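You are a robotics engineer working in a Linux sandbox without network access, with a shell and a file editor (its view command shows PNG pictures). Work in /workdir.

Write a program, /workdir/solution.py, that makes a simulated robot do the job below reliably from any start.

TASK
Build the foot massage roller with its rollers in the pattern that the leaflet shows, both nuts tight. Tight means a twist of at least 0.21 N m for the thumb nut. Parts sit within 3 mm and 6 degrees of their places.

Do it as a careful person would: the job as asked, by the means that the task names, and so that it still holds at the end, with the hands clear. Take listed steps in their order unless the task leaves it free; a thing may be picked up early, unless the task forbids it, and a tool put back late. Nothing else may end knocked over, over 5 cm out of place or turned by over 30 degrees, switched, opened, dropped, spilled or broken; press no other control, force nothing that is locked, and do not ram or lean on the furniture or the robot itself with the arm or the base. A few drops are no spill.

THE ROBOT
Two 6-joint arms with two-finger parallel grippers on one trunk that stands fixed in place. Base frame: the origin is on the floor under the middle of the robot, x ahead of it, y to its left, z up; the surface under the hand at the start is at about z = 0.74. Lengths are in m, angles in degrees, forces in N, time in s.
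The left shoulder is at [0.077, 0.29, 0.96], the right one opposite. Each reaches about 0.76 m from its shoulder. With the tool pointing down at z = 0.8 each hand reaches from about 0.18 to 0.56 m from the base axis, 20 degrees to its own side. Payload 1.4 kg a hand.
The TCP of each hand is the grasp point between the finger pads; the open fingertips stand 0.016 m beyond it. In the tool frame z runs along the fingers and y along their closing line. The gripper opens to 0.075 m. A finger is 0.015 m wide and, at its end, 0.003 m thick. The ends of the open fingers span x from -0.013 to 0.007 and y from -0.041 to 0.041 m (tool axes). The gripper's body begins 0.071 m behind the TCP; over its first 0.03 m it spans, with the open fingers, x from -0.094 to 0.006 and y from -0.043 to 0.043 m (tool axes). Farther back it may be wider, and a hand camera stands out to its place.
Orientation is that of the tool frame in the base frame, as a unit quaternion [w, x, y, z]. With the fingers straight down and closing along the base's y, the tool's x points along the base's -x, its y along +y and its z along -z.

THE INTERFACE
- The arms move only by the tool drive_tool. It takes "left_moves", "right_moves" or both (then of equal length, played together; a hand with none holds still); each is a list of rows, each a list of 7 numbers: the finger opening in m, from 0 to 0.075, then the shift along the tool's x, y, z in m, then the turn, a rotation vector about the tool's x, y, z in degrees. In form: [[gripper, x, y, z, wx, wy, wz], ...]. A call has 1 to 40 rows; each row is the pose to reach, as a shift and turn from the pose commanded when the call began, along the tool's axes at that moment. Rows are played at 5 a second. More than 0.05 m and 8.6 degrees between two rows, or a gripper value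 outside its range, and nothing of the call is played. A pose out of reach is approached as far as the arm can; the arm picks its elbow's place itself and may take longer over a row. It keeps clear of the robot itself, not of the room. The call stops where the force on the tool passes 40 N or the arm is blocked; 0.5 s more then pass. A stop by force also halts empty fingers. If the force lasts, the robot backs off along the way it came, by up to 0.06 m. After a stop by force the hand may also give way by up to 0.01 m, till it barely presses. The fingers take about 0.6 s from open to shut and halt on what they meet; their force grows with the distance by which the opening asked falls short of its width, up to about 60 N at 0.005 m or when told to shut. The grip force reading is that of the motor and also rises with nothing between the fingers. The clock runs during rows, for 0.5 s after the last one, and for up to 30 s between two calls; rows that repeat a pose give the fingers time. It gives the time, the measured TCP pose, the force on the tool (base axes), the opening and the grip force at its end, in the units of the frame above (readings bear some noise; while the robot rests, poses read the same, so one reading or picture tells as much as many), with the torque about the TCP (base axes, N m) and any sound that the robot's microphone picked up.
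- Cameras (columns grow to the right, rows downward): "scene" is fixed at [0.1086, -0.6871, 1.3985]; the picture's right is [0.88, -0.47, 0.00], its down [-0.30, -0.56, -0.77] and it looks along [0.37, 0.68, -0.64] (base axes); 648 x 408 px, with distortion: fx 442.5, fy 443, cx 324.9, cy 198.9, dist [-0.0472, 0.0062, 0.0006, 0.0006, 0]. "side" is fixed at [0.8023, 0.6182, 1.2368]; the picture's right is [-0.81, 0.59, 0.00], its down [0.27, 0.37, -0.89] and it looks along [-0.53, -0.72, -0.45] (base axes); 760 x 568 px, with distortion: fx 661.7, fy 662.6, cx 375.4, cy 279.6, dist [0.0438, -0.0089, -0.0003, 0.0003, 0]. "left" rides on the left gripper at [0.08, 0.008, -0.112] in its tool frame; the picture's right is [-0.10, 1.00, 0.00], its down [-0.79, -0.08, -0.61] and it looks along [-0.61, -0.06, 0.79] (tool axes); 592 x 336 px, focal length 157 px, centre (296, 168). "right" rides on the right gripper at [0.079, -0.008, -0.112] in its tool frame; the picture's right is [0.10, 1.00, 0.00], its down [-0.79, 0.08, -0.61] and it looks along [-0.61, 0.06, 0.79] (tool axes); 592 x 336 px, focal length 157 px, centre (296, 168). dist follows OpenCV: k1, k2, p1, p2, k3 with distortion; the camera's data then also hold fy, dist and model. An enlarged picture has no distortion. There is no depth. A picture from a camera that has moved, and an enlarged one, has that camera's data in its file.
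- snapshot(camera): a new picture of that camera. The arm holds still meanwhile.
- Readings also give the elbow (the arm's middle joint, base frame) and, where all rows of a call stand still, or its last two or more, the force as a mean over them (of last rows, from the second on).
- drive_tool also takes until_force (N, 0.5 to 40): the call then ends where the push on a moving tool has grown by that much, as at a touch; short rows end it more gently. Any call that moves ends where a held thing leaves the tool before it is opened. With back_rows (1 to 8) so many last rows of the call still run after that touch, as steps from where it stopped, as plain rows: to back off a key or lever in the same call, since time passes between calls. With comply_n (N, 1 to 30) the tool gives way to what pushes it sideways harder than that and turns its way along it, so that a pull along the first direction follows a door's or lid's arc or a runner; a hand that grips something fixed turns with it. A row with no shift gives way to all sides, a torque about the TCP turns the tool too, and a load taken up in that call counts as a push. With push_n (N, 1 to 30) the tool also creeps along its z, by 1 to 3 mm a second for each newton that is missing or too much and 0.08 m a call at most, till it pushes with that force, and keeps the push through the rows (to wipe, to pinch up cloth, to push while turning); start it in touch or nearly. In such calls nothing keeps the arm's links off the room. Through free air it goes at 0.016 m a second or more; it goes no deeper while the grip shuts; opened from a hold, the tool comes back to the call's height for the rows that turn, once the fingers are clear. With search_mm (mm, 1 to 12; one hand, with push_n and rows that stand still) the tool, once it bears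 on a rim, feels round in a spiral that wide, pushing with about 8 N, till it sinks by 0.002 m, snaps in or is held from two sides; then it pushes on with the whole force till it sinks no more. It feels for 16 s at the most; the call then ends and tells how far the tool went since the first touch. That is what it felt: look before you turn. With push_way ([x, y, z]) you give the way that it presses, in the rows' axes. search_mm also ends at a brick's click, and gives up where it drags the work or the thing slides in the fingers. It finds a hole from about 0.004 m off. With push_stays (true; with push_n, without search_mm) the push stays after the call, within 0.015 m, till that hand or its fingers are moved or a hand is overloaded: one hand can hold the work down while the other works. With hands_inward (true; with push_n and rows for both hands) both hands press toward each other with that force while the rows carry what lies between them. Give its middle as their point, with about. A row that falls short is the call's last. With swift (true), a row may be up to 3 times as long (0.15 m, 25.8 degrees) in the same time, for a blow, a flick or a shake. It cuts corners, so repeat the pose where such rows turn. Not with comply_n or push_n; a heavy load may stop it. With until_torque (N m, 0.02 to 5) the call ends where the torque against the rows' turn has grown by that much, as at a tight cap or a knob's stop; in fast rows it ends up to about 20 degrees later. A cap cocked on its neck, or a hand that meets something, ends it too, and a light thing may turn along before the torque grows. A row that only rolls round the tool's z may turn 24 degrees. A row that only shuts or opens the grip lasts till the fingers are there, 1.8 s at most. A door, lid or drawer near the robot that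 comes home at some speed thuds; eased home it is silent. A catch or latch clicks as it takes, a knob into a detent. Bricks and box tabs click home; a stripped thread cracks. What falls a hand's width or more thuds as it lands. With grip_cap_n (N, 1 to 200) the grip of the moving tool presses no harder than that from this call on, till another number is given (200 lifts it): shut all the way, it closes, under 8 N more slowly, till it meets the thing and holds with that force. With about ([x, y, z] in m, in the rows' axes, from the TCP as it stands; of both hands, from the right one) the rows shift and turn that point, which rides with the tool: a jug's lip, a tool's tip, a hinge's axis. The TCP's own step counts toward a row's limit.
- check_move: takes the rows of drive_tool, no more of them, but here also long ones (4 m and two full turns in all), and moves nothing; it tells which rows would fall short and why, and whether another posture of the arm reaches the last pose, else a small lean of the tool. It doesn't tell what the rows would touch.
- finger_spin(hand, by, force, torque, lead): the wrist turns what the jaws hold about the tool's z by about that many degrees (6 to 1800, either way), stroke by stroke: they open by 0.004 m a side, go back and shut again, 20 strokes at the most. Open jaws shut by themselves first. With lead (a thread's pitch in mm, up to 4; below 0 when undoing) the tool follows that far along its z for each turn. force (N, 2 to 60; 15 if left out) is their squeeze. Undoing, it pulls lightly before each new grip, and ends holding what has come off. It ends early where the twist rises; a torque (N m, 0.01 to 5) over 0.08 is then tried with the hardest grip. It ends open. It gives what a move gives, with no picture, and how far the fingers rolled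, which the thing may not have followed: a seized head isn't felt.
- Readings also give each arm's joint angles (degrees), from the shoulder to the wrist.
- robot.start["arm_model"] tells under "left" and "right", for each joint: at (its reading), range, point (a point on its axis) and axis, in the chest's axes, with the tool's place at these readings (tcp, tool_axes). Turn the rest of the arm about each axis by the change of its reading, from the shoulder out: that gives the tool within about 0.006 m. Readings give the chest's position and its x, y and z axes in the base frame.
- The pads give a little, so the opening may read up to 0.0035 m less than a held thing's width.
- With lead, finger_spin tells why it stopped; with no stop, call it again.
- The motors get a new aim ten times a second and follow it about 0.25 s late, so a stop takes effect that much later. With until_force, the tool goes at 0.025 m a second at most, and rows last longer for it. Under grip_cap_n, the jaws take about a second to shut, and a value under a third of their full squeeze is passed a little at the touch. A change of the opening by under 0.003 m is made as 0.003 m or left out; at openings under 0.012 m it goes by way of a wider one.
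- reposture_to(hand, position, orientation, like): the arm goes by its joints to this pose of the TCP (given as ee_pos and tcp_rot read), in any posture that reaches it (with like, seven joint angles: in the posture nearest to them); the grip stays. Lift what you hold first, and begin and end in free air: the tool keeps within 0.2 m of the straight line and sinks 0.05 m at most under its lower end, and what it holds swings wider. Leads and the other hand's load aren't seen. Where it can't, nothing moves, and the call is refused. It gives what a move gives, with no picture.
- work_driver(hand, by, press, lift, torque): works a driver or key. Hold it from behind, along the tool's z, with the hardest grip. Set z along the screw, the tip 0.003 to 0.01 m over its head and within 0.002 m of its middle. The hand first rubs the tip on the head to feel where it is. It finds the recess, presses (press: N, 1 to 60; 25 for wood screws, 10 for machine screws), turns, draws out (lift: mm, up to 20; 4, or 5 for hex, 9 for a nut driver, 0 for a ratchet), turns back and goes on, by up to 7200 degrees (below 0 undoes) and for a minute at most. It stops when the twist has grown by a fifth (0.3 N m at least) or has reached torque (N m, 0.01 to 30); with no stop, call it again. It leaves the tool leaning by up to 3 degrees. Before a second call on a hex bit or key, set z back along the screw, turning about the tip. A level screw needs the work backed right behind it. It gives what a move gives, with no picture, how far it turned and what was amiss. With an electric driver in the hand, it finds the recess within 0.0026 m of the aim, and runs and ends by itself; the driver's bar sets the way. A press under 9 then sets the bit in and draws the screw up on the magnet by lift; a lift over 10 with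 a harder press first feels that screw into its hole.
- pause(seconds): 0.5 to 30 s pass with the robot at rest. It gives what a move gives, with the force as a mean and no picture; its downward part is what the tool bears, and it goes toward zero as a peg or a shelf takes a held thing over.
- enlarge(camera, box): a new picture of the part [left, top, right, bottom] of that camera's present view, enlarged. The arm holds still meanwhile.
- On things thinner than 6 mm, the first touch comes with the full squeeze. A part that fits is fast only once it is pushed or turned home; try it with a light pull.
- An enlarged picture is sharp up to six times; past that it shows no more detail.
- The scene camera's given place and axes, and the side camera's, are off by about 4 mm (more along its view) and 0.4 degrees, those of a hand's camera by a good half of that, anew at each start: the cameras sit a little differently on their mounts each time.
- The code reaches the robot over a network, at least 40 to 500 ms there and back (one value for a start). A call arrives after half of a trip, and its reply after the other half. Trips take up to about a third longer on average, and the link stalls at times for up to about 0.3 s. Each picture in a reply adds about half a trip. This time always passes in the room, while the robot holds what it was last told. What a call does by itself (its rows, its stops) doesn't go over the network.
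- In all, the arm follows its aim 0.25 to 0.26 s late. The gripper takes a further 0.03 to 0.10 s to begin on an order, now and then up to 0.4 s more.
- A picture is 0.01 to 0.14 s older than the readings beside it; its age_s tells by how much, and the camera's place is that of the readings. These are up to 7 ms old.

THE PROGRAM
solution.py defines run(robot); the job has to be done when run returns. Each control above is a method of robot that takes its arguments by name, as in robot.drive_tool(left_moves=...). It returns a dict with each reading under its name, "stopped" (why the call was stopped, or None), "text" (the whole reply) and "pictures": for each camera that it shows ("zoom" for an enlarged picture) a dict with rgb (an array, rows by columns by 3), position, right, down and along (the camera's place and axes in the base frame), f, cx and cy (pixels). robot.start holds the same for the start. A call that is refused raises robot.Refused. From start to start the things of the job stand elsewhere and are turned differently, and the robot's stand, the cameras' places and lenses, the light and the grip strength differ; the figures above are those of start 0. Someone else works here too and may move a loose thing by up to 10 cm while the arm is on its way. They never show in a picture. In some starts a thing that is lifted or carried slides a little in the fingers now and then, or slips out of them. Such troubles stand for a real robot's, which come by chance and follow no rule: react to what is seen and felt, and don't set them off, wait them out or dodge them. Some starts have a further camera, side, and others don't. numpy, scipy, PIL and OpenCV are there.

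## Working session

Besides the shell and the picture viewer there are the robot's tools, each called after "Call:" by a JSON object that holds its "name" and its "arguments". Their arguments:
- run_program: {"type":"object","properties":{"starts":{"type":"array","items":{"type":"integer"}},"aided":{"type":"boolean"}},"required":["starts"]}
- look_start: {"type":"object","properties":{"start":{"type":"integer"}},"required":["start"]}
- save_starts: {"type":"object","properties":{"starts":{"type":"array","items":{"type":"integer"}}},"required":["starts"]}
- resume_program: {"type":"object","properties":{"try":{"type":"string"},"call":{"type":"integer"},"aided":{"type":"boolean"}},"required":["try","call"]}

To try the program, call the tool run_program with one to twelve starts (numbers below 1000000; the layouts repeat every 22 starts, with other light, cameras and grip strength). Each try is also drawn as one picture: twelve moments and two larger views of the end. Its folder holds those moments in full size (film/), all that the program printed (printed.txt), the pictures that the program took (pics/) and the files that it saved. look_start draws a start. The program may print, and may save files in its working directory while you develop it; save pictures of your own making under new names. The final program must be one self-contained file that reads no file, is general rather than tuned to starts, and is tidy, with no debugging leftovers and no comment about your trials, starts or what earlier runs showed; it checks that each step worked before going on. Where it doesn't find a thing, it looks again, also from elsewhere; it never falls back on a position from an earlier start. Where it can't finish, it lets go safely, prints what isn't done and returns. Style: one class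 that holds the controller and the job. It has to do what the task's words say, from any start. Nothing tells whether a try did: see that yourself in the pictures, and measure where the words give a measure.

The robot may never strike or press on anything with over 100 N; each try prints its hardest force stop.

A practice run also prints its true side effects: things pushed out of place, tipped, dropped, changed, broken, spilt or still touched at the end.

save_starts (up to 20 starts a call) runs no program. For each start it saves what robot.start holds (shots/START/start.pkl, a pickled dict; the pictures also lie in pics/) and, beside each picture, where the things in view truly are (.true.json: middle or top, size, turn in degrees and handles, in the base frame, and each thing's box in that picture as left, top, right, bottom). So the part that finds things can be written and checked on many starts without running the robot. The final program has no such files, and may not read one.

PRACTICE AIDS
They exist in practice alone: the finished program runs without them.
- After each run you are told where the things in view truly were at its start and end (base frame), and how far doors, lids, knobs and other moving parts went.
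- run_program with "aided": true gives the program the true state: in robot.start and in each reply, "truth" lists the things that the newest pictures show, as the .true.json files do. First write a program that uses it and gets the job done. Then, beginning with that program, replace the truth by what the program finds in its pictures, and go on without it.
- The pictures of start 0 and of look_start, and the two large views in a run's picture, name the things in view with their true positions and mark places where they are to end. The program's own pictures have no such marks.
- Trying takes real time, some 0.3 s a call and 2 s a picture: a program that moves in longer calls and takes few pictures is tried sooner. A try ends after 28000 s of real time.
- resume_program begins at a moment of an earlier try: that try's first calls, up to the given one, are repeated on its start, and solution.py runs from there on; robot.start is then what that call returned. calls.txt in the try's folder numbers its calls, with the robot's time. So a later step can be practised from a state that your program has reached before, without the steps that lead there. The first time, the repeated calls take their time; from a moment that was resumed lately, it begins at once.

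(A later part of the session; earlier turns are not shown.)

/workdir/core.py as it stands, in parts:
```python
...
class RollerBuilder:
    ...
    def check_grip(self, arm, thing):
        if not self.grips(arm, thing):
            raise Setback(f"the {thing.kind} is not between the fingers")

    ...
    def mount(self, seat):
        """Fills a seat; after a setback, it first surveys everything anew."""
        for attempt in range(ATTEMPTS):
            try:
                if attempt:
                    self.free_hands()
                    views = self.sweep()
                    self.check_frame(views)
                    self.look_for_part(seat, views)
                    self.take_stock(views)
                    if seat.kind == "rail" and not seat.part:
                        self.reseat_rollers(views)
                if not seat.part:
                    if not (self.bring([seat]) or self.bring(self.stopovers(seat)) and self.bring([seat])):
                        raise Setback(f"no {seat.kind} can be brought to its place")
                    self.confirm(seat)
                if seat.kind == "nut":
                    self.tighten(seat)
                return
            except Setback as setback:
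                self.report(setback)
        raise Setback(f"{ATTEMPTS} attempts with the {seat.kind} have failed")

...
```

Call:
{"name": "run_program", "arguments": {"starts": [46,50,59,66,67,69,70,71,73,74,77,80], "aided": true}}

```text
start 46: the program ran to its end; ended at 878 s after 646 calls; force stops 0; side effects: none; picture: runs/033_start46/film.png
truly, at the start (base frame, m): roller axle middle [0.53, -0.07, 0.814], turned -90.0 degrees; roller axle middle [0.53, -0.118, 0.814], turned -90.0 degrees; roller axle middle [0.53, -0.166, 0.814], turned -90.0 degrees; roller axle middle [0.53, -0.214, 0.814], turned -90.0 degrees; ribbed roller middle [0.259, 0.233, 0.754], turned 98.0 degrees; fluted roller middle [0.48, 0.44, 0.754], turned 171.0 degrees; fluted roller middle [0.442, -0.119, 0.768], turned -109.0 degrees; ribbed roller middle [0.552, 0.341, 0.768], turned 144.0 degrees; knobbly roller middle [0.476, -0.057, 0.768], turned 125.0 degrees; knobbly roller middle [0.453, 0.367, 0.768], turned 94.0 degrees; knobbly roller middle [0.3, -0.216, 0.768], turned -166.0 degrees; knobbly roller middle [0.559, 0.444, 0.754], turned -175.0 degrees; ribbed roller middle [0.316, 0.436, 0.754], turned 7.0 degrees; fluted roller middle [0.26, 0.026, 0.754], turned 94.0 degrees; fluted roller middle [0.495, -0.228, 0.768], turned -110.0 degrees; ribbed roller middle [0.503, 0.241, 0.768], turned 76.0 degrees
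truly, at the end (base frame, m): roller axle middle [0.45, 0.028, 0.817], turned -111.0 degrees; roller axle middle [0.45, 0.062, 0.817], turned -38.0 degrees; roller axle middle [0.45, 0.096, 0.817], turned -32.0 degrees; roller axle middle [0.45, 0.131, 0.817], turned -41.0 degrees; ribbed roller middle [0.45, 0.062, 0.786], turned 130.0 degrees; fluted roller middle [0.48, 0.44, 0.754], turned 171.0 degrees; fluted roller middle [0.442, -0.119, 0.768], turned -109.0 degrees; ribbed roller middle [0.45, 0.096, 0.786], turned 54.0 degrees; knobbly roller middle [0.476, -0.057, 0.768], turned 125.0 degrees; knobbly roller middle [0.453, 0.367, 0.768], turned 94.0 degrees; knobbly roller middle [0.3, -0.216, 0.768], turned -166.0 degrees; knobbly roller middle [0.559, 0.444, 0.754], turned -175.0 degrees; ribbed roller middle [0.45, 0.028, 0.786], turned -111.0 degrees; fluted roller middle [0.26, 0.026, 0.754], turned 94.0 degrees; fluted roller middle [0.495, -0.228, 0.768], turned -110.0 degrees; ribbed roller middle [0.449, 0.131, 0.786], turned -4.0 degrees
Giving up, as 6 attempts with the ribbed have failed. Not fitted: ribbed, fluted, fluted, ribbed, knobbly, knobbly, knobbly, knobbly, rail, nut, nut.
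calls 646 real 1528 cpu 265

start 50: the program ran to its end; ended at 2109 s after 1501 calls; force stops 0; side effects: none; picture: runs/033_start50/film.png
truly, at the start (base frame, m): roller axle middle [0.58, -0.07, 0.814], turned -90.0 degrees; roller axle middle [0.58, -0.118, 0.814], turned -90.0 degrees; roller axle middle [0.58, -0.166, 0.814], turned -90.0 degrees; roller axle middle [0.58, -0.214, 0.814], turned -90.0 degrees; ribbed roller middle [0.501, 0.332, 0.768], turned -106.0 degrees; fluted roller middle [0.559, 0.341, 0.768], turned 157.0 degrees; fluted roller middle [0.515, -0.103, 0.768], turned -87.0 degrees; ribbed roller middle [0.598, 0.25, 0.768], turned 35.0 degrees; knobbly roller middle [0.391, 0.451, 0.754], turned 175.0 degrees; knobbly roller middle [0.487, 0.217, 0.768], turned -177.0 degrees; knobbly roller middle [0.527, -0.222, 0.768], turned 35.0 degrees; knobbly roller middle [0.313, 0.237, 0.754], turned -104.0 degrees; ribbed roller middle [0.566, 0.438, 0.754], turned 152.0 degrees; fluted roller middle [0.637, 0.399, 0.754], turned -86.0 degrees; fluted roller middle [0.432, -0.215, 0.768], turned 28.0 degrees; ribbed roller middle [0.46, 0.262, 0.768], turned 171.0 degrees
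truly, at the end (base frame, m): roller axle middle [0.5, 0.03, 0.817], turned -102.0 degrees; roller axle middle [0.5, 0.063, 0.817], turned -80.0 degrees; roller axle middle [0.5, 0.097, 0.817], turned -56.0 degrees; roller axle middle [0.5, 0.132, 0.817], turned -56.0 degrees; ribbed roller middle [0.5, 0.132, 0.786], turned 172.0 degrees; fluted roller middle [0.5, 0.097, 0.786], turned 77.0 degrees; fluted roller middle [0.5, 0.063, 0.786], turned -29.0 degrees; ribbed roller middle [0.501, 0.132, 0.85], turned -42.0 degrees; knobbly roller middle [0.5, 0.029, 0.818], turned 154.0 degrees; knobbly roller middle [0.5, 0.132, 0.818], turned 25.0 degrees; knobbly roller middle [0.5, 0.097, 0.818], turned 102.0 degrees; knobbly roller middle [0.5, 0.063, 0.818], turned -22.0 degrees; ribbed roller middle [0.5, 0.029, 0.85], turned -44.0 degrees; fluted roller middle [0.5, 0.063, 0.85], turned -62.0 degrees; fluted roller middle [0.5, 0.097, 0.85], turned 94.0 degrees; ribbed roller middle [0.5, 0.029, 0.786], turned 104.0 degrees
Giving up, as 6 attempts with the nut have failed. Not fitted: nut.
calls 1501 real 5249 cpu 212

start 59: the program ran to its end; ended at 1430 s after 1074 calls; force stops 0; side effects: none; picture: runs/033_start59/film.png
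truly, at the start (base frame, m): roller axle middle [0.48, -0.27, 0.814], turned -90.0 degrees; roller axle middle [0.48, -0.318, 0.814], turned -90.0 degrees; roller axle middle [0.48, -0.366, 0.814], turned -90.0 degrees; roller axle middle [0.48, -0.414, 0.814], turned -90.0 degrees; ribbed roller middle [0.495, -0.013, 0.768], turned 142.0 degrees; fluted roller middle [0.22, 0.086, 0.754], turned 82.0 degrees; fluted roller middle [0.252, -0.37, 0.768], turned 100.0 degrees; ribbed roller middle [0.286, 0.01, 0.768], turned -37.0 degrees; knobbly roller middle [0.453, 0.106, 0.768], turned -165.0 degrees; knobbly roller middle [0.332, 0.119, 0.768], turned 84.0 degrees; knobbly roller middle [0.431, -0.415, 0.768], turned -53.0 degrees; knobbly roller middle [0.491, 0.209, 0.768], turned 165.0 degrees; ribbed roller middle [0.307, 0.188, 0.768], turned -26.0 degrees; fluted roller middle [0.424, 0.167, 0.768], turned 125.0 degrees; fluted roller middle [0.385, -0.329, 0.768], turned 25.0 degrees; ribbed roller middle [0.552, 0.111, 0.754], turned 78.0 degrees
truly, at the end (base frame, m): roller axle middle [0.4, -0.104, 0.817], turned -79.0 degrees; roller axle middle [0.4, -0.07, 0.817], turned -73.0 degrees; roller axle middle [0.4, -0.138, 0.817], turned -58.0 degrees; roller axle middle [0.4, -0.172, 0.817], turned -79.0 degrees; ribbed roller middle [0.4, -0.172, 0.786], turned 99.0 degrees; fluted roller middle [0.4, -0.138, 0.85], turned -5.0 degrees; fluted roller middle [0.4, -0.104, 0.85], turned -110.0 degrees; ribbed roller middle [0.4, -0.07, 0.786], turned 11.0 degrees; knobbly roller middle [0.4, -0.138, 0.818], turned 148.0 degrees; knobbly roller middle [0.4, -0.104, 0.818], turned 46.0 degrees; knobbly roller middle [0.4, -0.07, 0.818], turned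 46.0 degrees; knobbly roller middle [0.4, -0.172, 0.818], turned 118.0 degrees; ribbed roller middle [0.4, -0.07, 0.85], turned -63.0 degrees; fluted roller middle [0.4, -0.138, 0.786], turned 66.0 degrees; fluted roller middle [0.4, -0.104, 0.786], turned 105.0 degrees; ribbed roller middle [0.4, -0.172, 0.85], turned 63.0 degrees
The massage roller is built and both nuts are tight.
calls 1074 real 4410 cpu 163

start 66: the program ran to its end; ended at 649 s after 453 calls; force stops 0; side effects: none; picture: runs/033_start66/film.png
truly, at the start (base frame, m): roller axle middle [0.53, -0.22, 0.814], turned -90.0 degrees; roller axle middle [0.53, -0.268, 0.814], turned -90.0 degrees; roller axle middle [0.53, -0.316, 0.814], turned -90.0 degrees; roller axle middle [0.53, -0.364, 0.814], turned -90.0 degrees; ribbed roller middle [0.478, 0.2, 0.768], turned 120.0 degrees; fluted roller middle [0.299, 0.296, 0.754], turned -176.0 degrees; fluted roller middle [0.333, -0.257, 0.768], turned 62.0 degrees; ribbed roller middle [0.522, 0.054, 0.768], turned -93.0 degrees; knobbly roller middle [0.344, 0.223, 0.768], turned -3.0 degrees; knobbly roller middle [0.392, 0.073, 0.768], turned 34.0 degrees; knobbly roller middle [0.386, -0.361, 0.768], turned 177.0 degrees; knobbly roller middle [0.591, 0.201, 0.754], turned -93.0 degrees; ribbed roller middle [0.34, 0.158, 0.768], turned -90.0 degrees; fluted roller middle [0.503, 0.247, 0.768], turned -5.0 degrees; fluted roller middle [0.45, -0.236, 0.768], turned -90.0 degrees; ribbed roller middle [0.522, 0.102, 0.768], turned -12.0 degrees
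truly, at the end (base frame, m): roller axle middle [0.476, -0.252, 0.756], turned -37.0 degrees; roller axle middle [0.449, -0.02, 0.817], turned -70.0 degrees; roller axle middle [0.449, -0.054, 0.817], turned -70.0 degrees; roller axle middle [0.451, -0.087, 0.817], turned -61.0 degrees; ribbed roller middle [0.478, 0.2, 0.768], turned 120.0 degrees; fluted roller middle [0.299, 0.296, 0.754], turned -176.0 degrees; fluted roller middle [0.333, -0.257, 0.768], turned 62.0 degrees; ribbed roller middle [0.522, 0.054, 0.768], turned -93.0 degrees; knobbly roller middle [0.344, 0.223, 0.768], turned -3.0 degrees; knobbly roller middle [0.392, 0.073, 0.768], turned 34.0 degrees; knobbly roller middle [0.386, -0.361, 0.768], turned 177.0 degrees; knobbly roller middle [0.591, 0.201, 0.754], turned -93.0 degrees; ribbed roller middle [0.34, 0.158, 0.768], turned -90.0 degrees; fluted roller middle [0.503, 0.247, 0.768], turned -5.0 degrees; fluted roller middle [0.45, -0.236, 0.768], turned -90.0 degrees; ribbed roller middle [0.522, 0.102, 0.768], turned -12.0 degrees
Giving up, as 6 attempts with the axle have failed. Not fitted: axle, ribbed, fluted, fluted, ribbed, knobbly, knobbly, knobbly, knobbly, ribbed, fluted, fluted, ribbed, rail, nut, nut.
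calls 453 real 1008 cpu 125

start 67: the program ran to its end; ended at 640 s after 446 calls; force stops 0; side effects: none; picture: runs/033_start67/film.png
truly, at the start (base frame, m): roller axle middle [0.48, -0.17, 0.814], turned -90.0 degrees; roller axle middle [0.48, -0.218, 0.814], turned -90.0 degrees; roller axle middle [0.48, -0.266, 0.814], turned -90.0 degrees; roller axle middle [0.48, -0.314, 0.814], turned -90.0 degrees; ribbed roller middle [0.498, -0.024, 0.768], turned -148.0 degrees; fluted roller middle [0.21, 0.036, 0.754], turned 94.0 degrees; fluted roller middle [0.385, -0.212, 0.768], turned 75.0 degrees; ribbed roller middle [0.278, 0.15, 0.768], turned 9.0 degrees; knobbly roller middle [0.357, 0.142, 0.768], turned 100.0 degrees; knobbly roller middle [0.435, 0.14, 0.768], turned 26.0 degrees; knobbly roller middle [0.387, -0.333, 0.768], turned 36.0 degrees; knobbly roller middle [0.44, 0.281, 0.768], turned -45.0 degrees; ribbed roller middle [0.205, 0.215, 0.754], turned 89.0 degrees; fluted roller middle [0.506, 0.14, 0.768], turned 180.0 degrees; fluted roller middle [0.258, -0.192, 0.768], turned 124.0 degrees; ribbed roller middle [0.296, 0.262, 0.768], turned 112.0 degrees
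truly, at the end (base frame, m): roller axle middle [0.4, -0.037, 0.817], turned -86.0 degrees; roller axle middle [0.366, -0.249, 0.756], turned -59.0 degrees; roller axle middle [0.399, -0.004, 0.817], turned -31.0 degrees; roller axle middle [0.399, 0.03, 0.817], turned -30.0 degrees; ribbed roller middle [0.498, -0.024, 0.768], turned -148.0 degrees; fluted roller middle [0.21, 0.036, 0.754], turned 94.0 degrees; fluted roller middle [0.385, -0.212, 0.768], turned 75.0 degrees; ribbed roller middle [0.278, 0.15, 0.768], turned 9.0 degrees; knobbly roller middle [0.357, 0.142, 0.768], turned 100.0 degrees; knobbly roller middle [0.435, 0.14, 0.768], turned 26.0 degrees; knobbly roller middle [0.387, -0.333, 0.768], turned 36.0 degrees; knobbly roller middle [0.44, 0.281, 0.768], turned -45.0 degrees; ribbed roller middle [0.205, 0.215, 0.754], turned 89.0 degrees; fluted roller middle [0.506, 0.14, 0.768], turned 180.0 degrees; fluted roller middle [0.258, -0.192, 0.768], turned 124.0 degrees; ribbed roller middle [0.296, 0.262, 0.768], turned 112.0 degrees
Giving up, as 6 attempts with the axle have failed. Not fitted: axle, ribbed, fluted, fluted, ribbed, knobbly, knobbly, knobbly, knobbly, ribbed, fluted, fluted, ribbed, rail, nut, nut.
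calls 446 real 998 cpu 152

start 69: the program ran to its end; ended at 555 s after 423 calls; force stops 0; side effects: none; picture: runs/033_start69/film.png
truly, at the start (base frame, m): roller axle middle [0.53, -0.22, 0.814], turned -90.0 degrees; roller axle middle [0.53, -0.268, 0.814], turned -90.0 degrees; roller axle middle [0.53, -0.316, 0.814], turned -90.0 degrees; roller axle middle [0.53, -0.364, 0.814], turned -90.0 degrees; ribbed roller middle [0.483, 0.164, 0.768], turned -26.0 degrees; fluted roller middle [0.319, 0.257, 0.768], turned -60.0 degrees; fluted roller middle [0.431, -0.302, 0.768], turned -175.0 degrees; ribbed roller middle [0.316, 0.157, 0.768], turned -117.0 degrees; knobbly roller middle [0.547, 0.082, 0.768], turned -118.0 degrees; knobbly roller middle [0.49, 0.214, 0.768], turned 54.0 degrees; knobbly roller middle [0.427, -0.351, 0.768], turned -177.0 degrees; knobbly roller middle [0.527, 0.296, 0.754], turned 1.0 degrees; ribbed roller middle [0.36, 0.206, 0.768], turned 102.0 degrees; fluted roller middle [0.471, 0.063, 0.768], turned 0.0 degrees; fluted roller middle [0.45, -0.236, 0.768], turned -90.0 degrees; ribbed roller middle [0.371, 0.254, 0.768], turned -115.0 degrees
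truly, at the end (base frame, m): roller axle middle [0.46, -0.221, 0.814], turned -90.0 degrees; roller axle middle [0.449, -0.087, 0.817], turned -80.0 degrees; roller axle middle [0.45, -0.019, 0.817], turned -69.0 degrees; roller axle middle [0.45, -0.053, 0.817], turned -59.0 degrees; ribbed roller middle [0.483, 0.164, 0.768], turned -26.0 degrees; fluted roller middle [0.319, 0.257, 0.768], turned -60.0 degrees; fluted roller middle [0.431, -0.302, 0.768], turned -175.0 degrees; ribbed roller middle [0.316, 0.157, 0.768], turned -117.0 degrees; knobbly roller middle [0.547, 0.082, 0.768], turned -118.0 degrees; knobbly roller middle [0.49, 0.214, 0.768], turned 54.0 degrees; knobbly roller middle [0.427, -0.351, 0.768], turned -177.0 degrees; knobbly roller middle [0.527, 0.296, 0.754], turned 1.0 degrees; ribbed roller middle [0.36, 0.206, 0.768], turned 102.0 degrees; fluted roller middle [0.471, 0.063, 0.768], turned 0.0 degrees; fluted roller middle [0.45, -0.236, 0.768], turned -90.0 degrees; ribbed roller middle [0.371, 0.254, 0.768], turned -115.0 degrees
Giving up, as 6 attempts with the axle have failed. Not fitted: axle, ribbed, fluted, fluted, ribbed, knobbly, knobbly, knobbly, knobbly, ribbed, fluted, fluted, ribbed, rail, nut, nut.
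calls 423 real 871 cpu 156

start 70: the program ran to its end; ended at 798 s after 466 calls; force stops 0; side effects: none; picture: runs/033_start70/film.png
truly, at the start (base frame, m): roller axle middle [0.48, -0.12, 0.814], turned -90.0 degrees; roller axle middle [0.48, -0.168, 0.814], turned -90.0 degrees; roller axle middle [0.48, -0.216, 0.814], turned -90.0 degrees; roller axle middle [0.48, -0.264, 0.814], turned -90.0 degrees; ribbed roller middle [0.502, 0.243, 0.768], turned 11.0 degrees; fluted roller middle [0.423, 0.234, 0.768], turned -13.0 degrees; fluted roller middle [0.258, -0.209, 0.768], turned -163.0 degrees; ribbed roller middle [0.211, 0.349, 0.754], turned 93.0 degrees; knobbly roller middle [0.436, 0.323, 0.768], turned -78.0 degrees; knobbly roller middle [0.388, 0.321, 0.768], turned -112.0 degrees; knobbly roller middle [0.368, -0.24, 0.768], turned 8.0 degrees; knobbly roller middle [0.21, 0.223, 0.754], turned 93.0 degrees; ribbed roller middle [0.301, 0.342, 0.768], turned -112.0 degrees; fluted roller middle [0.435, 0.175, 0.768], turned 5.0 degrees; fluted roller middle [0.432, -0.166, 0.768], turned -46.0 degrees; ribbed roller middle [0.51, 0.308, 0.768], turned 132.0 degrees
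truly, at the end (base frame, m): roller axle middle [0.4, 0.013, 0.817], turned -86.0 degrees; roller axle middle [0.411, -0.168, 0.814], turned -90.0 degrees; roller axle middle [0.4, 0.046, 0.817], turned -31.0 degrees; roller axle middle [0.4, 0.08, 0.817], turned -31.0 degrees; ribbed roller middle [0.502, 0.243, 0.768], turned 11.0 degrees; fluted roller middle [0.423, 0.234, 0.768], turned -13.0 degrees; fluted roller middle [0.258, -0.209, 0.768], turned -163.0 degrees; ribbed roller middle [0.211, 0.349, 0.754], turned 93.0 degrees; knobbly roller middle [0.436, 0.323, 0.768], turned -78.0 degrees; knobbly roller middle [0.388, 0.321, 0.768], turned -112.0 degrees; knobbly roller middle [0.368, -0.24, 0.768], turned 8.0 degrees; knobbly roller middle [0.21, 0.223, 0.754], turned 93.0 degrees; ribbed roller middle [0.301, 0.342, 0.768], turned -112.0 degrees; fluted roller middle [0.435, 0.175, 0.768], turned 5.0 degrees; fluted roller middle [0.432, -0.166, 0.768], turned -46.0 degrees; ribbed roller middle [0.51, 0.308, 0.768], turned 132.0 degrees
Giving up, as 6 attempts with the axle have failed. Not fitted: axle, ribbed, fluted, fluted, ribbed, knobbly, knobbly, knobbly, knobbly, ribbed, fluted, fluted, ribbed, rail, nut, nut.
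calls 466 real 1121 cpu 140

start 71: the program ran to its end; ended at 828 s after 482 calls; force stops 0; side effects: none; picture: runs/033_start71/film.png
truly, at the start (base frame, m): roller axle middle [0.48, -0.27, 0.814], turned -90.0 degrees; roller axle middle [0.48, -0.318, 0.814], turned -90.0 degrees; roller axle middle [0.48, -0.366, 0.814], turned -90.0 degrees; roller axle middle [0.48, -0.414, 0.814], turned -90.0 degrees; ribbed roller middle [0.443, 0.021, 0.768], turned -115.0 degrees; fluted roller middle [0.343, 0.24, 0.754], turned 1.0 degrees; fluted roller middle [0.353, -0.318, 0.768], turned -101.0 degrees; ribbed roller middle [0.27, 0.025, 0.768], turned 2.0 degrees; knobbly roller middle [0.326, 0.044, 0.768], turned -168.0 degrees; knobbly roller middle [0.222, 0.183, 0.754], turned 90.0 degrees; knobbly roller middle [0.4, -0.41, 0.768], turned -90.0 degrees; knobbly roller middle [0.442, 0.193, 0.768], turned 115.0 degrees; ribbed roller middle [0.323, 0.136, 0.768], turned 49.0 degrees; fluted roller middle [0.265, 0.082, 0.768], turned 14.0 degrees; fluted roller middle [0.407, -0.32, 0.768], turned 134.0 degrees; ribbed roller middle [0.438, 0.08, 0.768], turned -4.0 degrees
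truly, at the end (base frame, m): roller axle middle [0.433, -0.324, 0.756], turned 30.0 degrees; roller axle middle [0.4, -0.069, 0.817], turned -70.0 degrees; roller axle middle [0.399, -0.105, 0.817], turned -60.0 degrees; roller axle middle [0.398, -0.138, 0.817], turned -63.0 degrees; ribbed roller middle [0.443, 0.021, 0.768], turned -115.0 degrees; fluted roller middle [0.343, 0.24, 0.754], turned 1.0 degrees; fluted roller middle [0.353, -0.318, 0.768], turned -101.0 degrees; ribbed roller middle [0.27, 0.025, 0.768], turned 2.0 degrees; knobbly roller middle [0.326, 0.044, 0.768], turned -168.0 degrees; knobbly roller middle [0.222, 0.183, 0.754], turned 90.0 degrees; knobbly roller middle [0.4, -0.41, 0.768], turned -90.0 degrees; knobbly roller middle [0.442, 0.193, 0.768], turned 115.0 degrees; ribbed roller middle [0.323, 0.136, 0.768], turned 49.0 degrees; fluted roller middle [0.265, 0.082, 0.768], turned 14.0 degrees; fluted roller middle [0.407, -0.32, 0.768], turned 134.0 degrees; ribbed roller middle [0.438, 0.08, 0.768], turned -4.0 degrees
Giving up, as 6 attempts with the axle have failed. Not fitted: axle, ribbed, fluted, fluted, ribbed, knobbly, knobbly, knobbly, knobbly, ribbed, fluted, fluted, ribbed, rail, nut, nut.
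calls 482 real 1078 cpu 132

start 73: the program ran to its end; ended at 1395 s after 953 calls; force stops 0; side effects: none; picture: runs/033_start73/film.png
truly, at the start (base frame, m): roller axle middle [0.48, -0.27, 0.814], turned -90.0 degrees; roller axle middle [0.48, -0.318, 0.814], turned -90.0 degrees; roller axle middle [0.48, -0.366, 0.814], turned -90.0 degrees; roller axle middle [0.48, -0.414, 0.814], turned -90.0 degrees; ribbed roller middle [0.21, 0.118, 0.754], turned -87.0 degrees; fluted roller middle [0.385, 0.145, 0.768], turned -132.0 degrees; fluted roller middle [0.252, -0.288, 0.768], turned -147.0 degrees; ribbed roller middle [0.484, 0.031, 0.768], turned -163.0 degrees; knobbly roller middle [0.26, 0.063, 0.768], turned 118.0 degrees; knobbly roller middle [0.31, 0.047, 0.768], turned -96.0 degrees; knobbly roller middle [0.42, -0.299, 0.768], turned -86.0 degrees; knobbly roller middle [0.418, 0.237, 0.754], turned 0.0 degrees; ribbed roller middle [0.336, 0.204, 0.768], turned 130.0 degrees; fluted roller middle [0.499, -0.049, 0.768], turned -78.0 degrees; fluted roller middle [0.353, -0.383, 0.768], turned 71.0 degrees; ribbed roller middle [0.496, 0.191, 0.768], turned 42.0 degrees
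truly, at the end (base frame, m): roller axle middle [0.401, -0.07, 0.817], turned -67.0 degrees; roller axle middle [0.4, -0.104, 0.817], turned -61.0 degrees; roller axle middle [0.4, -0.138, 0.817], turned -44.0 degrees; roller axle middle [0.4, -0.172, 0.817], turned -78.0 degrees; ribbed roller middle [0.4, -0.172, 0.85], turned -140.0 degrees; fluted roller middle [0.4, -0.138, 0.786], turned 170.0 degrees; fluted roller middle [0.4, -0.137, 0.85], turned -56.0 degrees; ribbed roller middle [0.401, -0.07, 0.786], turned -82.0 degrees; knobbly roller middle [0.4, -0.103, 0.818], turned 119.0 degrees; knobbly roller middle [0.4, -0.137, 0.818], turned -113.0 degrees; knobbly roller middle [0.401, -0.07, 0.818], turned -1.0 degrees; knobbly roller middle [0.4, -0.172, 0.818], turned 95.0 degrees; ribbed roller middle [0.401, -0.07, 0.85], turned 67.0 degrees; fluted roller middle [0.4, -0.103, 0.85], turned -134.0 degrees; fluted roller middle [0.401, -0.104, 0.786], turned 161.0 degrees; ribbed roller middle [0.4, -0.172, 0.786], turned -3.0 degrees
The massage roller is built and both nuts are tight.
calls 953 real 4257 cpu 116

start 74: the program ran to its end; ended at 710 s after 461 calls; force stops 0; side effects: none; picture: runs/033_start74/film.png
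truly, at the start (base frame, m): roller axle middle [0.63, -0.12, 0.814], turned -90.0 degrees; roller axle middle [0.63, -0.168, 0.814], turned -90.0 degrees; roller axle middle [0.63, -0.216, 0.814], turned -90.0 degrees; roller axle middle [0.63, -0.264, 0.814], turned -90.0 degrees; ribbed roller middle [0.372, 0.069, 0.754], turned -94.0 degrees; fluted roller middle [0.412, 0.342, 0.768], turned 158.0 degrees; fluted roller middle [0.5, -0.253, 0.768], turned 80.0 degrees; ribbed roller middle [0.507, 0.348, 0.768], turned 75.0 degrees; knobbly roller middle [0.558, 0.252, 0.768], turned 155.0 degrees; knobbly roller middle [0.546, 0.185, 0.768], turned -31.0 degrees; knobbly roller middle [0.58, -0.181, 0.768], turned 6.0 degrees; knobbly roller middle [0.615, 0.152, 0.768], turned -136.0 degrees; ribbed roller middle [0.466, 0.218, 0.768], turned 91.0 degrees; fluted roller middle [0.367, 0.142, 0.754], turned -86.0 degrees; fluted roller middle [0.472, -0.147, 0.768], turned -1.0 degrees; ribbed roller middle [0.469, 0.302, 0.768], turned 166.0 degrees
truly, at the end (base frame, m): roller axle middle [0.55, 0.012, 0.817], turned -80.0 degrees; roller axle middle [0.562, -0.17, 0.814], turned -90.0 degrees; roller axle middle [0.549, 0.046, 0.817], turned -51.0 degrees; roller axle middle [0.55, 0.081, 0.817], turned -52.0 degrees; ribbed roller middle [0.372, 0.069, 0.754], turned -94.0 degrees; fluted roller middle [0.412, 0.342, 0.768], turned 158.0 degrees; fluted roller middle [0.5, -0.253, 0.768], turned 80.0 degrees; ribbed roller middle [0.507, 0.348, 0.768], turned 75.0 degrees; knobbly roller middle [0.558, 0.252, 0.768], turned 155.0 degrees; knobbly roller middle [0.546, 0.185, 0.768], turned -31.0 degrees; knobbly roller middle [0.58, -0.181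, 0.768], turned 6.0 degrees; knobbly roller middle [0.615, 0.152, 0.768], turned -136.0 degrees; ribbed roller middle [0.466, 0.218, 0.768], turned 91.0 degrees; fluted roller middle [0.367, 0.142, 0.754], turned -86.0 degrees; fluted roller middle [0.472, -0.147, 0.768], turned -1.0 degrees; ribbed roller middle [0.469, 0.302, 0.768], turned 166.0 degrees
Giving up, as 6 attempts with the axle have failed. Not fitted: axle, ribbed, fluted, fluted, ribbed, knobbly, knobbly, knobbly, knobbly, ribbed, fluted, fluted, ribbed, rail, nut, nut.
calls 461 real 1101 cpu 129

start 77: the program ran to its end; ended at 1644 s after 1233 calls; force stops 0; side effects: foot roller frame tipped; picture: runs/033_start77/film.png
truly, at the start (base frame, m): roller axle middle [0.58, -0.17, 0.814], turned -90.0 degrees; roller axle middle [0.58, -0.218, 0.814], turned -90.0 degrees; roller axle middle [0.58, -0.266, 0.814], turned -90.0 degrees; roller axle middle [0.58, -0.314, 0.814], turned -90.0 degrees; ribbed roller middle [0.528, 0.173, 0.768], turned 59.0 degrees; fluted roller middle [0.323, 0.235, 0.754], turned 92.0 degrees; fluted roller middle [0.467, -0.262, 0.768], turned 130.0 degrees; ribbed roller middle [0.513, 0.269, 0.768], turned -150.0 degrees; knobbly roller middle [0.359, -0.176, 0.768], turned -166.0 degrees; knobbly roller middle [0.563, 0.116, 0.768], turned -55.0 degrees; knobbly roller middle [0.521, -0.273, 0.768], turned 154.0 degrees; knobbly roller middle [0.592, 0.295, 0.768], turned 135.0 degrees; ribbed roller middle [0.303, 0.309, 0.754], turned -141.0 degrees; fluted roller middle [0.435, 0.139, 0.768], turned 176.0 degrees; fluted roller middle [0.351, -0.322, 0.768], turned 99.0 degrees; ribbed roller middle [0.411, 0.256, 0.768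], turned -162.0 degrees
truly, at the end (base frame, m): roller axle middle [0.359, -0.235, 0.773], turned -105.0 degrees; roller axle middle [0.368, -0.202, 0.774], turned -105.0 degrees; roller axle middle [0.377, -0.169, 0.774], turned -106.0 degrees; roller axle middle [0.386, -0.136, 0.774], turned -105.0 degrees; ribbed roller middle [0.389, -0.243, 0.773], turned -111.0 degrees; fluted roller middle [0.336, -0.193, 0.773], turned 74.0 degrees; fluted roller middle [0.406, -0.177, 0.773], turned -103.0 degrees; ribbed roller middle [0.415, -0.145, 0.774], turned 74.0 degrees; knobbly roller middle [0.367, -0.201, 0.773], turned -105.0 degrees; knobbly roller middle [0.359, -0.234, 0.773], turned -105.0 degrees; knobbly roller middle [0.376, -0.169, 0.773], turned -105.0 degrees; knobbly roller middle [0.384, -0.136, 0.773], turned 75.0 degrees; ribbed roller middle [0.327, -0.226, 0.773], turned 74.0 degrees; fluted roller middle [0.345, -0.16, 0.773], turned -105.0 degrees; fluted roller middle [0.398, -0.21, 0.773], turned 73.0 degrees; ribbed roller middle [0.353, -0.128, 0.773], turned 74.0 degrees
Giving up, as 6 attempts with the nut have failed. Not fitted: nut.
The hands could not be withdrawn; what they hold is let go where it is.
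calls 1233 real 4323 cpu 183

start 80: the program ran to its end; ended at 638 s after 529 calls; force stops 0; side effects: none; picture: runs/033_start80/film.png
truly, at the start (base frame, m): roller axle middle [0.48, -0.27, 0.814], turned -90.0 degrees; roller axle middle [0.48, -0.318, 0.814], turned -90.0 degrees; roller axle middle [0.48, -0.366, 0.814], turned -90.0 degrees; roller axle middle [0.48, -0.414, 0.814], turned -90.0 degrees; ribbed roller middle [0.47, 0.108, 0.768], turned -90.0 degrees; fluted roller middle [0.29, 0.17, 0.768], turned -90.0 degrees; fluted roller middle [0.353, -0.434, 0.768], turned 163.0 degrees; ribbed roller middle [0.484, 0.232, 0.754], turned 1.0 degrees; knobbly roller middle [0.497, -0.134, 0.768], turned -74.0 degrees; knobbly roller middle [0.389, 0.073, 0.768], turned 75.0 degrees; knobbly roller middle [0.246, -0.312, 0.768], turned 30.0 degrees; knobbly roller middle [0.35, 0.121, 0.768], turned 68.0 degrees; ribbed roller middle [0.201, 0.027, 0.754], turned 85.0 degrees; fluted roller middle [0.248, 0.177, 0.768], turned -178.0 degrees; fluted roller middle [0.351, -0.286, 0.768], turned 179.0 degrees; ribbed roller middle [0.427, 0.204, 0.768], turned -177.0 degrees
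truly, at the end (base frame, m): roller axle middle [0.373, -0.329, 0.756], turned -33.0 degrees; roller axle middle [0.4, -0.069, 0.817], turned -69.0 degrees; roller axle middle [0.4, -0.103, 0.817], turned -58.0 degrees; roller axle middle [0.4, -0.137, 0.817], turned -57.0 degrees; ribbed roller middle [0.47, 0.108, 0.768], turned -90.0 degrees; fluted roller middle [0.29, 0.17, 0.768], turned -90.0 degrees; fluted roller middle [0.353, -0.434, 0.768], turned 163.0 degrees; ribbed roller middle [0.484, 0.232, 0.754], turned 1.0 degrees; knobbly roller middle [0.497, -0.134, 0.768], turned -74.0 degrees; knobbly roller middle [0.389, 0.073, 0.768], turned 75.0 degrees; knobbly roller middle [0.246, -0.312, 0.768], turned 30.0 degrees; knobbly roller middle [0.35, 0.121, 0.768], turned 68.0 degrees; ribbed roller middle [0.201, 0.027, 0.754], turned 85.0 degrees; fluted roller middle [0.248, 0.177, 0.768], turned -178.0 degrees; fluted roller middle [0.351, -0.286, 0.768], turned 179.0 degrees; ribbed roller middle [0.427, 0.204, 0.768], turned -177.0 degrees
Giving up, as 6 attempts with the axle have failed. Not fitted: axle, ribbed, fluted, fluted, ribbed, knobbly, knobbly, knobbly, knobbly, ribbed, fluted, fluted, ribbed, rail, nut, nut.
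calls 529 real 1033 cpu 108
```

```bash
cd /workdir; python3 st.py 033 | sed 's/ t[0-9]* / /g; s/SETBACK/SB/g; s/can be brought to its place/cbb/g; s/is not between the fingers/nbf/g' | cut -c1-1100
```

```text
== 033_start46 0:ssssp. 1:ssssXsss.. 2:ss.. 3:ssp. 4:ss.... 5:ss.... 6L:ss.... 7L:ss....
   58 stock False 17 19 | 100 stock False 17 19 | 100 NOTE rrrrrffrkkkk [448  72] 2 | 412 seen [-0.99  3.22 -0.92  1.45 -2.06  0.04] 0.63 | 435 NOTE nochoice | 435 SB no ribbed cbb | 478 stock False 9 11 | 478 NOTE nochoice | 478 SB no ribbed cbb | 520 stock False 9 11 | 520 NOTE nochoice | 520 SB no ribbed cbb | 562 stock False 9 11 | 562 NOTE nochoice | 562 SB no ribbed cbb | 604 stock False 9 11 | 604 NOTE nochoice | 604 SB no ribbed cbb | 646 stock False 9 11 | 646 NOTE nochoice | 646 SB no ribbed cbb
== 033_start50 0:ssXsssXssp. 1:sssp. 2:ssss.p 3:ssss.p 4:s.... 5:ss.... 6:ss.... 7:ss.... 8:s.... 9:ss.pp. 10L:ss.Xs 11L:ss... 12:ssXss... 13:ss... SL: 14L:ss.. SL: 15L: 15L:ss.. 16:ss.XssXsssXsss.. 17:ssXs 18:ssXs
   53 NOTE rffrkkkkrffr [497  81] 2 | 389 seen [-1.31 -6.64 -7.    0.42 -2.39 -0.04] 0.65 | 400 seen [-0.93 -2.19 -0.92  0.6   1.14  0.  ] 0.45 | 499 seen [ 1.69  1.58  3.48 -0.84 -1.66 -0.05] 0.42 | 504 seen [-1.6   2.02  0.26 -0.69 -3.5  -0.09] 0.52 | 512 seen [-0.12  2.05  1.88  1.12  5.01  0.02] 0.85 | 571 seen [ 1.2   2.9  -0.28  4.18  0.42 -0.07] 0.58 | 638 NOTE nochoice | 638 NOTE nochoice | 638 NOTE nochoice | 638 NOTE nochoice | 638 NOTE nochoice | 638 NOTE nochoice | 638 NOTE nochoice | 683 NOTE nochoice | 683 NOTE nochoice | 683 NOTE nochoice | 683 NOTE nochoice | 683 NOTE nochoice | 683 NOTE nochoice | 683 NOTE nochoice | 706 pick 0.19 36.30 | 706 SB the ribbed is no longer where it was | 798 seen [ 1.29  0.41 -6.34 -0.92  0.99  0.47] 0.35 | 809 seen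 [ 0.18 -0.46  0.23 -0.21 -0.06  0.32] 0.35 | 820 seen [ 1.28  3.15  3.45  0.36 -0.12  0.44] 0.38 | 825 seen [ 0.5   0.46 -1.76 -0.25 -0.    0.49] 0.39 | 839 seen [ 1.9   0.59  1.26 -1.3  -0.2   0.94] 0.37 | 844 seen [ 2.47  0.42  1.61 -0.24 -0.07  0.2 ] 0.46 | 853 seen [ 0.5   0.27  0.41  0.4  -0.07 -0.46] 0.47 | 931 stroke l
== 033_start59 0:ssXsssp. 1:ssXssp. 2:sss.. 3:ssXsss.. 4:ss.... 5:ss.... 6:ssss.pp. 7:ss.... 8:ss.... 9:ss.... 10:ss.... 11:ss.... 12:ss... 13:ss... 14L:ss.. SL: 15L:ss.. 16:ss.. 17:ssXs 18L:ssXssssXs
   53 NOTE rffrkkkkrffr [ 397 -110] 2 | 606 NOTE nochoice | 606 NOTE nochoice | 606 NOTE nochoice | 606 NOTE nochoice | 606 NOTE nochoice | 606 NOTE nochoice | 606 NOTE nochoice | 723 stroke right 22 20 | 846 twist 45 5 0.47 | 926 stroke right 22 20 | 1066 twist 45 5 0.57 | 1074 MARK DONE
== 033_start66 0:ssp. 1: 1:ss.. 2:ssXssp. 3L: 3L: 3L: 3L: 3L: 3L:
   53 NOTE rffrkkkkrffr [454 -72] 2 | 91 NOTE drop 1 | 99 SB the axle nbf | 216 pick 0.39 12.90 | 216 SB the axle is no longer where it was | 266 SB the axle nbf | 314 pick 0.41 12.60 | 314 SB the axle is no longer where it was | 360 pick 0.39 12.60 | 360 SB the axle is no longer where it was | 406 pick 0.40 12.60 | 406 SB the axle is no longer where it was | 452 pick 0.38 12.60 | 452 SB the axle is no longer where it was
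== 033_start67 0:ssssp. 1:ssp. 2: 2:ssssp. 3L: 3L: 3L:
   48 NOTE rffrkkkkrffr [400 -18] 1 | 84 seen [-0.3   0.15 10.25 -0.44  0.16  0.  ] 0.92 | 143 NOTE drop 2 | 150 SB the axle nbf | 242 pick 0.40 12.90 | 242 SB the axle is no longer where it was | 284 pick 0.42 12.90 | 284 SB the axle is no longer where it was | 330 NOTE relax True | 331 pick 0.43 12.90 | 331 SB something is in the left hand's way | 370 NOTE nochoice | 370 NOTE nochoice | 370 NOTE nochoice | 370 NOTE nochoice | 370 NOTE nochoice | 370 NOTE nochoice | 370 SB no axle cbb | 408 NOTE nochoice | 408 NOTE nochoice | 408 NOTE nochoice | 408 NOTE nochoice | 408 NOTE nochoice | 408 NOTE nochoice | 408 SB no axle cbb | 446 NOTE nochoice | 446 NOTE nochoice | 446 NOTE nochoice | 446 NOTE nochoice | 446 NOTE nochoice | 446 NOTE nochoice | 446 SB no axle cbb
== 033_start69 0:sssp. 1:ssssp. 2:ssXsssXsss.. 3: 3L:
   48 NOTE rffrkkkkrffr [439 -78] 1 | 207 NOTE drop 3 | 214 SB the axle nbf | 268 pick 0.46 0.00  | 268 SB the axle nbf | 309 NOTE nochoice | 309 NOTE nochoice | 309 NOTE nochoice | 309 NOTE nochoice | 309 NOTE nochoice | 309 NOTE nochoice | 309 NOTE nochoice | 309 NOTE nochoice | 309 NOTE nochoice | 309 SB no axle cbb | 347 NOTE nochoice | 347 NOTE nochoice | 347 NOTE nochoice | 347 NOTE nochoice | 347 NOTE nochoice | 347 NOTE nochoice | 347 NOTE nochoice | 347 NOTE nochoice | 347 NOTE nochoice | 347 SB no axle cbb | 385 NOTE nochoice | 385 NOTE nochoice | 385 NOTE nochoice | 385 NOTE nochoice | 385 NOTE nochoice | 385 NOTE nochoice | 385 NOTE nochoice | 385 NOTE nochoice | 385 NOTE nochoice | 385 SB no axle cbb | 423 NOTE nochoice | 423 NOTE nochoice | 423 NOTE nochoice | 423 NOTE nochoice | 423 NOTE nochoice | 423 NOTE nochoice | 423 NOTE nochoice | 423 NOTE nochoice | 423 NOTE nochoice | 423 SB no axle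 cbb
== 033_start70 0:ssp. 1:ssp. 2: 2:ssss.. 3L: 3L: 3L: 3L: 3L: 3L:
   53 NOTE rffrkkkkrffr [394  27] 2 | 129 NOTE drop 2 | 137 SB the axle nbf | 230 pick 0.38 12.90 | 230 SB the axle is no longer where it was | 276 pick 0.41 12.90 | 276 SB the axle is no longer where it was | 326 NOTE relax True | 327 pick 0.46 12.90 | 327 SB something is in the right hand's way | 373 pick 0.43 12.90 | 373 SB the axle is no longer where it was | 419 pick 0.38 12.90 | 419 SB the axle is no longer where it was | 465 pick 0.35 13.30 | 465 SB the axle is no longer where it was
== 033_start71 0:sssp. 1: 1:ssp. 2:ssss.. 3L: 3L: 3L: 3L: 3L: 3L:
   53 NOTE rffrkkkkrffr [ 394 -120] 2 | 95 NOTE drop 1 | 103 SB the axle nbf | 212 seen [ 0.35 -0.51  7.17  0.03  0.03 -0.  ] 0.96 | 236 pick 0.41 12.60 | 236 SB the axle is no longer where it was | 288 pick 0.45 0.00  | 288 SB the axle nbf | 341 pick 0.50 0.00  | 341 SB the axle nbf | 389 pick 0.39 11.90 | 389 SB the axle is no longer where it was | 435 pick 0.33 11.90 | 435 SB the axle is no longer where it was | 481 pick 0.36 11.90 | 481 SB the axle is no longer where it was
== 033_start73 0:ssp. 1:ssp. 2:ssp. 3:ss.. 4:ss.... 5:ss..pp 6:ss.... 7:ssXsss.... 8:ssXss.... 9:ss.... 10:ss..p. 11L:ss... 12:ss... 13:ss... 14:ss... 15L: 15L:ss.. 16:ss.XssXs. 17:ssXs 18:ssXs
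   48 NOTE rffrkkkkrffr [ 379 -120] 1 | 189 part ribbed True 0.47 0.77 109 [  | 264 seen [ 0.62  4.05 -3.91  4.23  2.58  0.07] 0.6 | 533 pick 0.38 36.40 | 533 SB the ribbed is no longer where it was | 640 NOTE relax True | 644 NOTE search 12.40 13.47 | 652 NOTE search 11.75 0.17 | 691 stroke right 22 20 | 804 twist 45 4 0.48 | 837 stroke right 22 20 | 946 twist 45 5 0.52 | 953 MARK DONE
== 033_start74 0:ssXsssp. 1:ssp. 2: 2:ssssp.
   53 NOTE rffrkkkkrffr [550  30] 2 | 152 NOTE drop 2 | 159 SB the axle nbf | 250 NOTE nochoice | 250 NOTE nochoice | 250 SB no axle cbb | 293 NOTE nochoice | 293 NOTE nochoice | 293 SB no axle cbb | 335 NOTE nochoice | 335 NOTE nochoice | 335 SB no axle cbb | 377 NOTE nochoice | 377 NOTE nochoice | 377 SB no axle cbb | 419 NOTE nochoice | 419 NOTE nochoice | 419 SB no axle cbb | 461 NOTE nochoice | 461 NOTE nochoice | 461 SB no axle cbb
== 033_start77 0:ss.. 1:ssXssssXsssXss.. 2:ssXsss.. 3:ssXsssXsssXssXsss.. 4:ss... 5:ss.... 6: 6:ss..pp 7:ss.... 8:ss... 9:ss.... 10:ss.... 11:ss.... 12:ss... 13:ssp.p 14L:ss.. 15L:ssXsss.. 16: 13:s.. 16:ssXsss.. 17:ssXs 18:ssXssX
   53 NOTE rffrkkkkrffr [497 -18] 2 | 431 NOTE drop 6 | 438 SB the fluted nbf | 560 part ribbed True 0.51 0.83 107 [  | 578 seen [ 0.78  4.67 -0.35  1.1   0.36 -0.01] 0.61 | 628 part knobbly True 0.52 0.80 91 [- | 663 part knobbly True 0.50 0.80 94 [- | 860 part ribbed True 0.52 0.82 116 [- | 868 NOTE drop 16 | 875 SB the rail nbf | 1040 stroke left 20 40 | 1174 twist 45 7 0.51 | 1218 SB a place is out of the right hand's reach | 1219 SB the right arm fell short of its goal | 1220 SB the right arm fell short of its goal | 1221 SB the right arm fell short of its goal | 1222 SB the right arm fell short of its goal | 1223 SB the right arm fell short of its goal | 1225 SB a move was stopped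 in row 6 (right hand): the arm was blocked; the commanded pose is now the measured one | 1227 SB a move was stopped in row 6 (right hand): the arm was blocked; the commanded pose is now the measured one | 1229 SB a move was stopped in row 6 (right hand): the arm was blocked (hand on something outside); the commanded pose is now the measured one
== 033_start80 0:ssXsssXsssp. 1: 1:ssXsss.. 2:ssXsssssXsss.. 3L: 3L: 3L: 3L: 3L: 3L:
   48 NOTE rffrkkkkrffr [ 403 -120] 1 | 121 NOTE drop 1 | 128 SB the axle nbf | 313 pick 0.37 12.70 | 313 SB the axle is no longer where it was | 359 NOTE relax True | 360 pick 0.52 12.70 | 360 SB something is in the right hand's way | 402 pick 0.38 12.70 | 402 SB the axle is no longer where it was | 444 pick 0.42 12.70 | 444 SB the axle is no longer where it was | 486 pick 0.38 12.70 | 486 SB the axle is no longer where it was | 528 pick 0.41 12.70 | 528 SB the axle is no longer where it was
```

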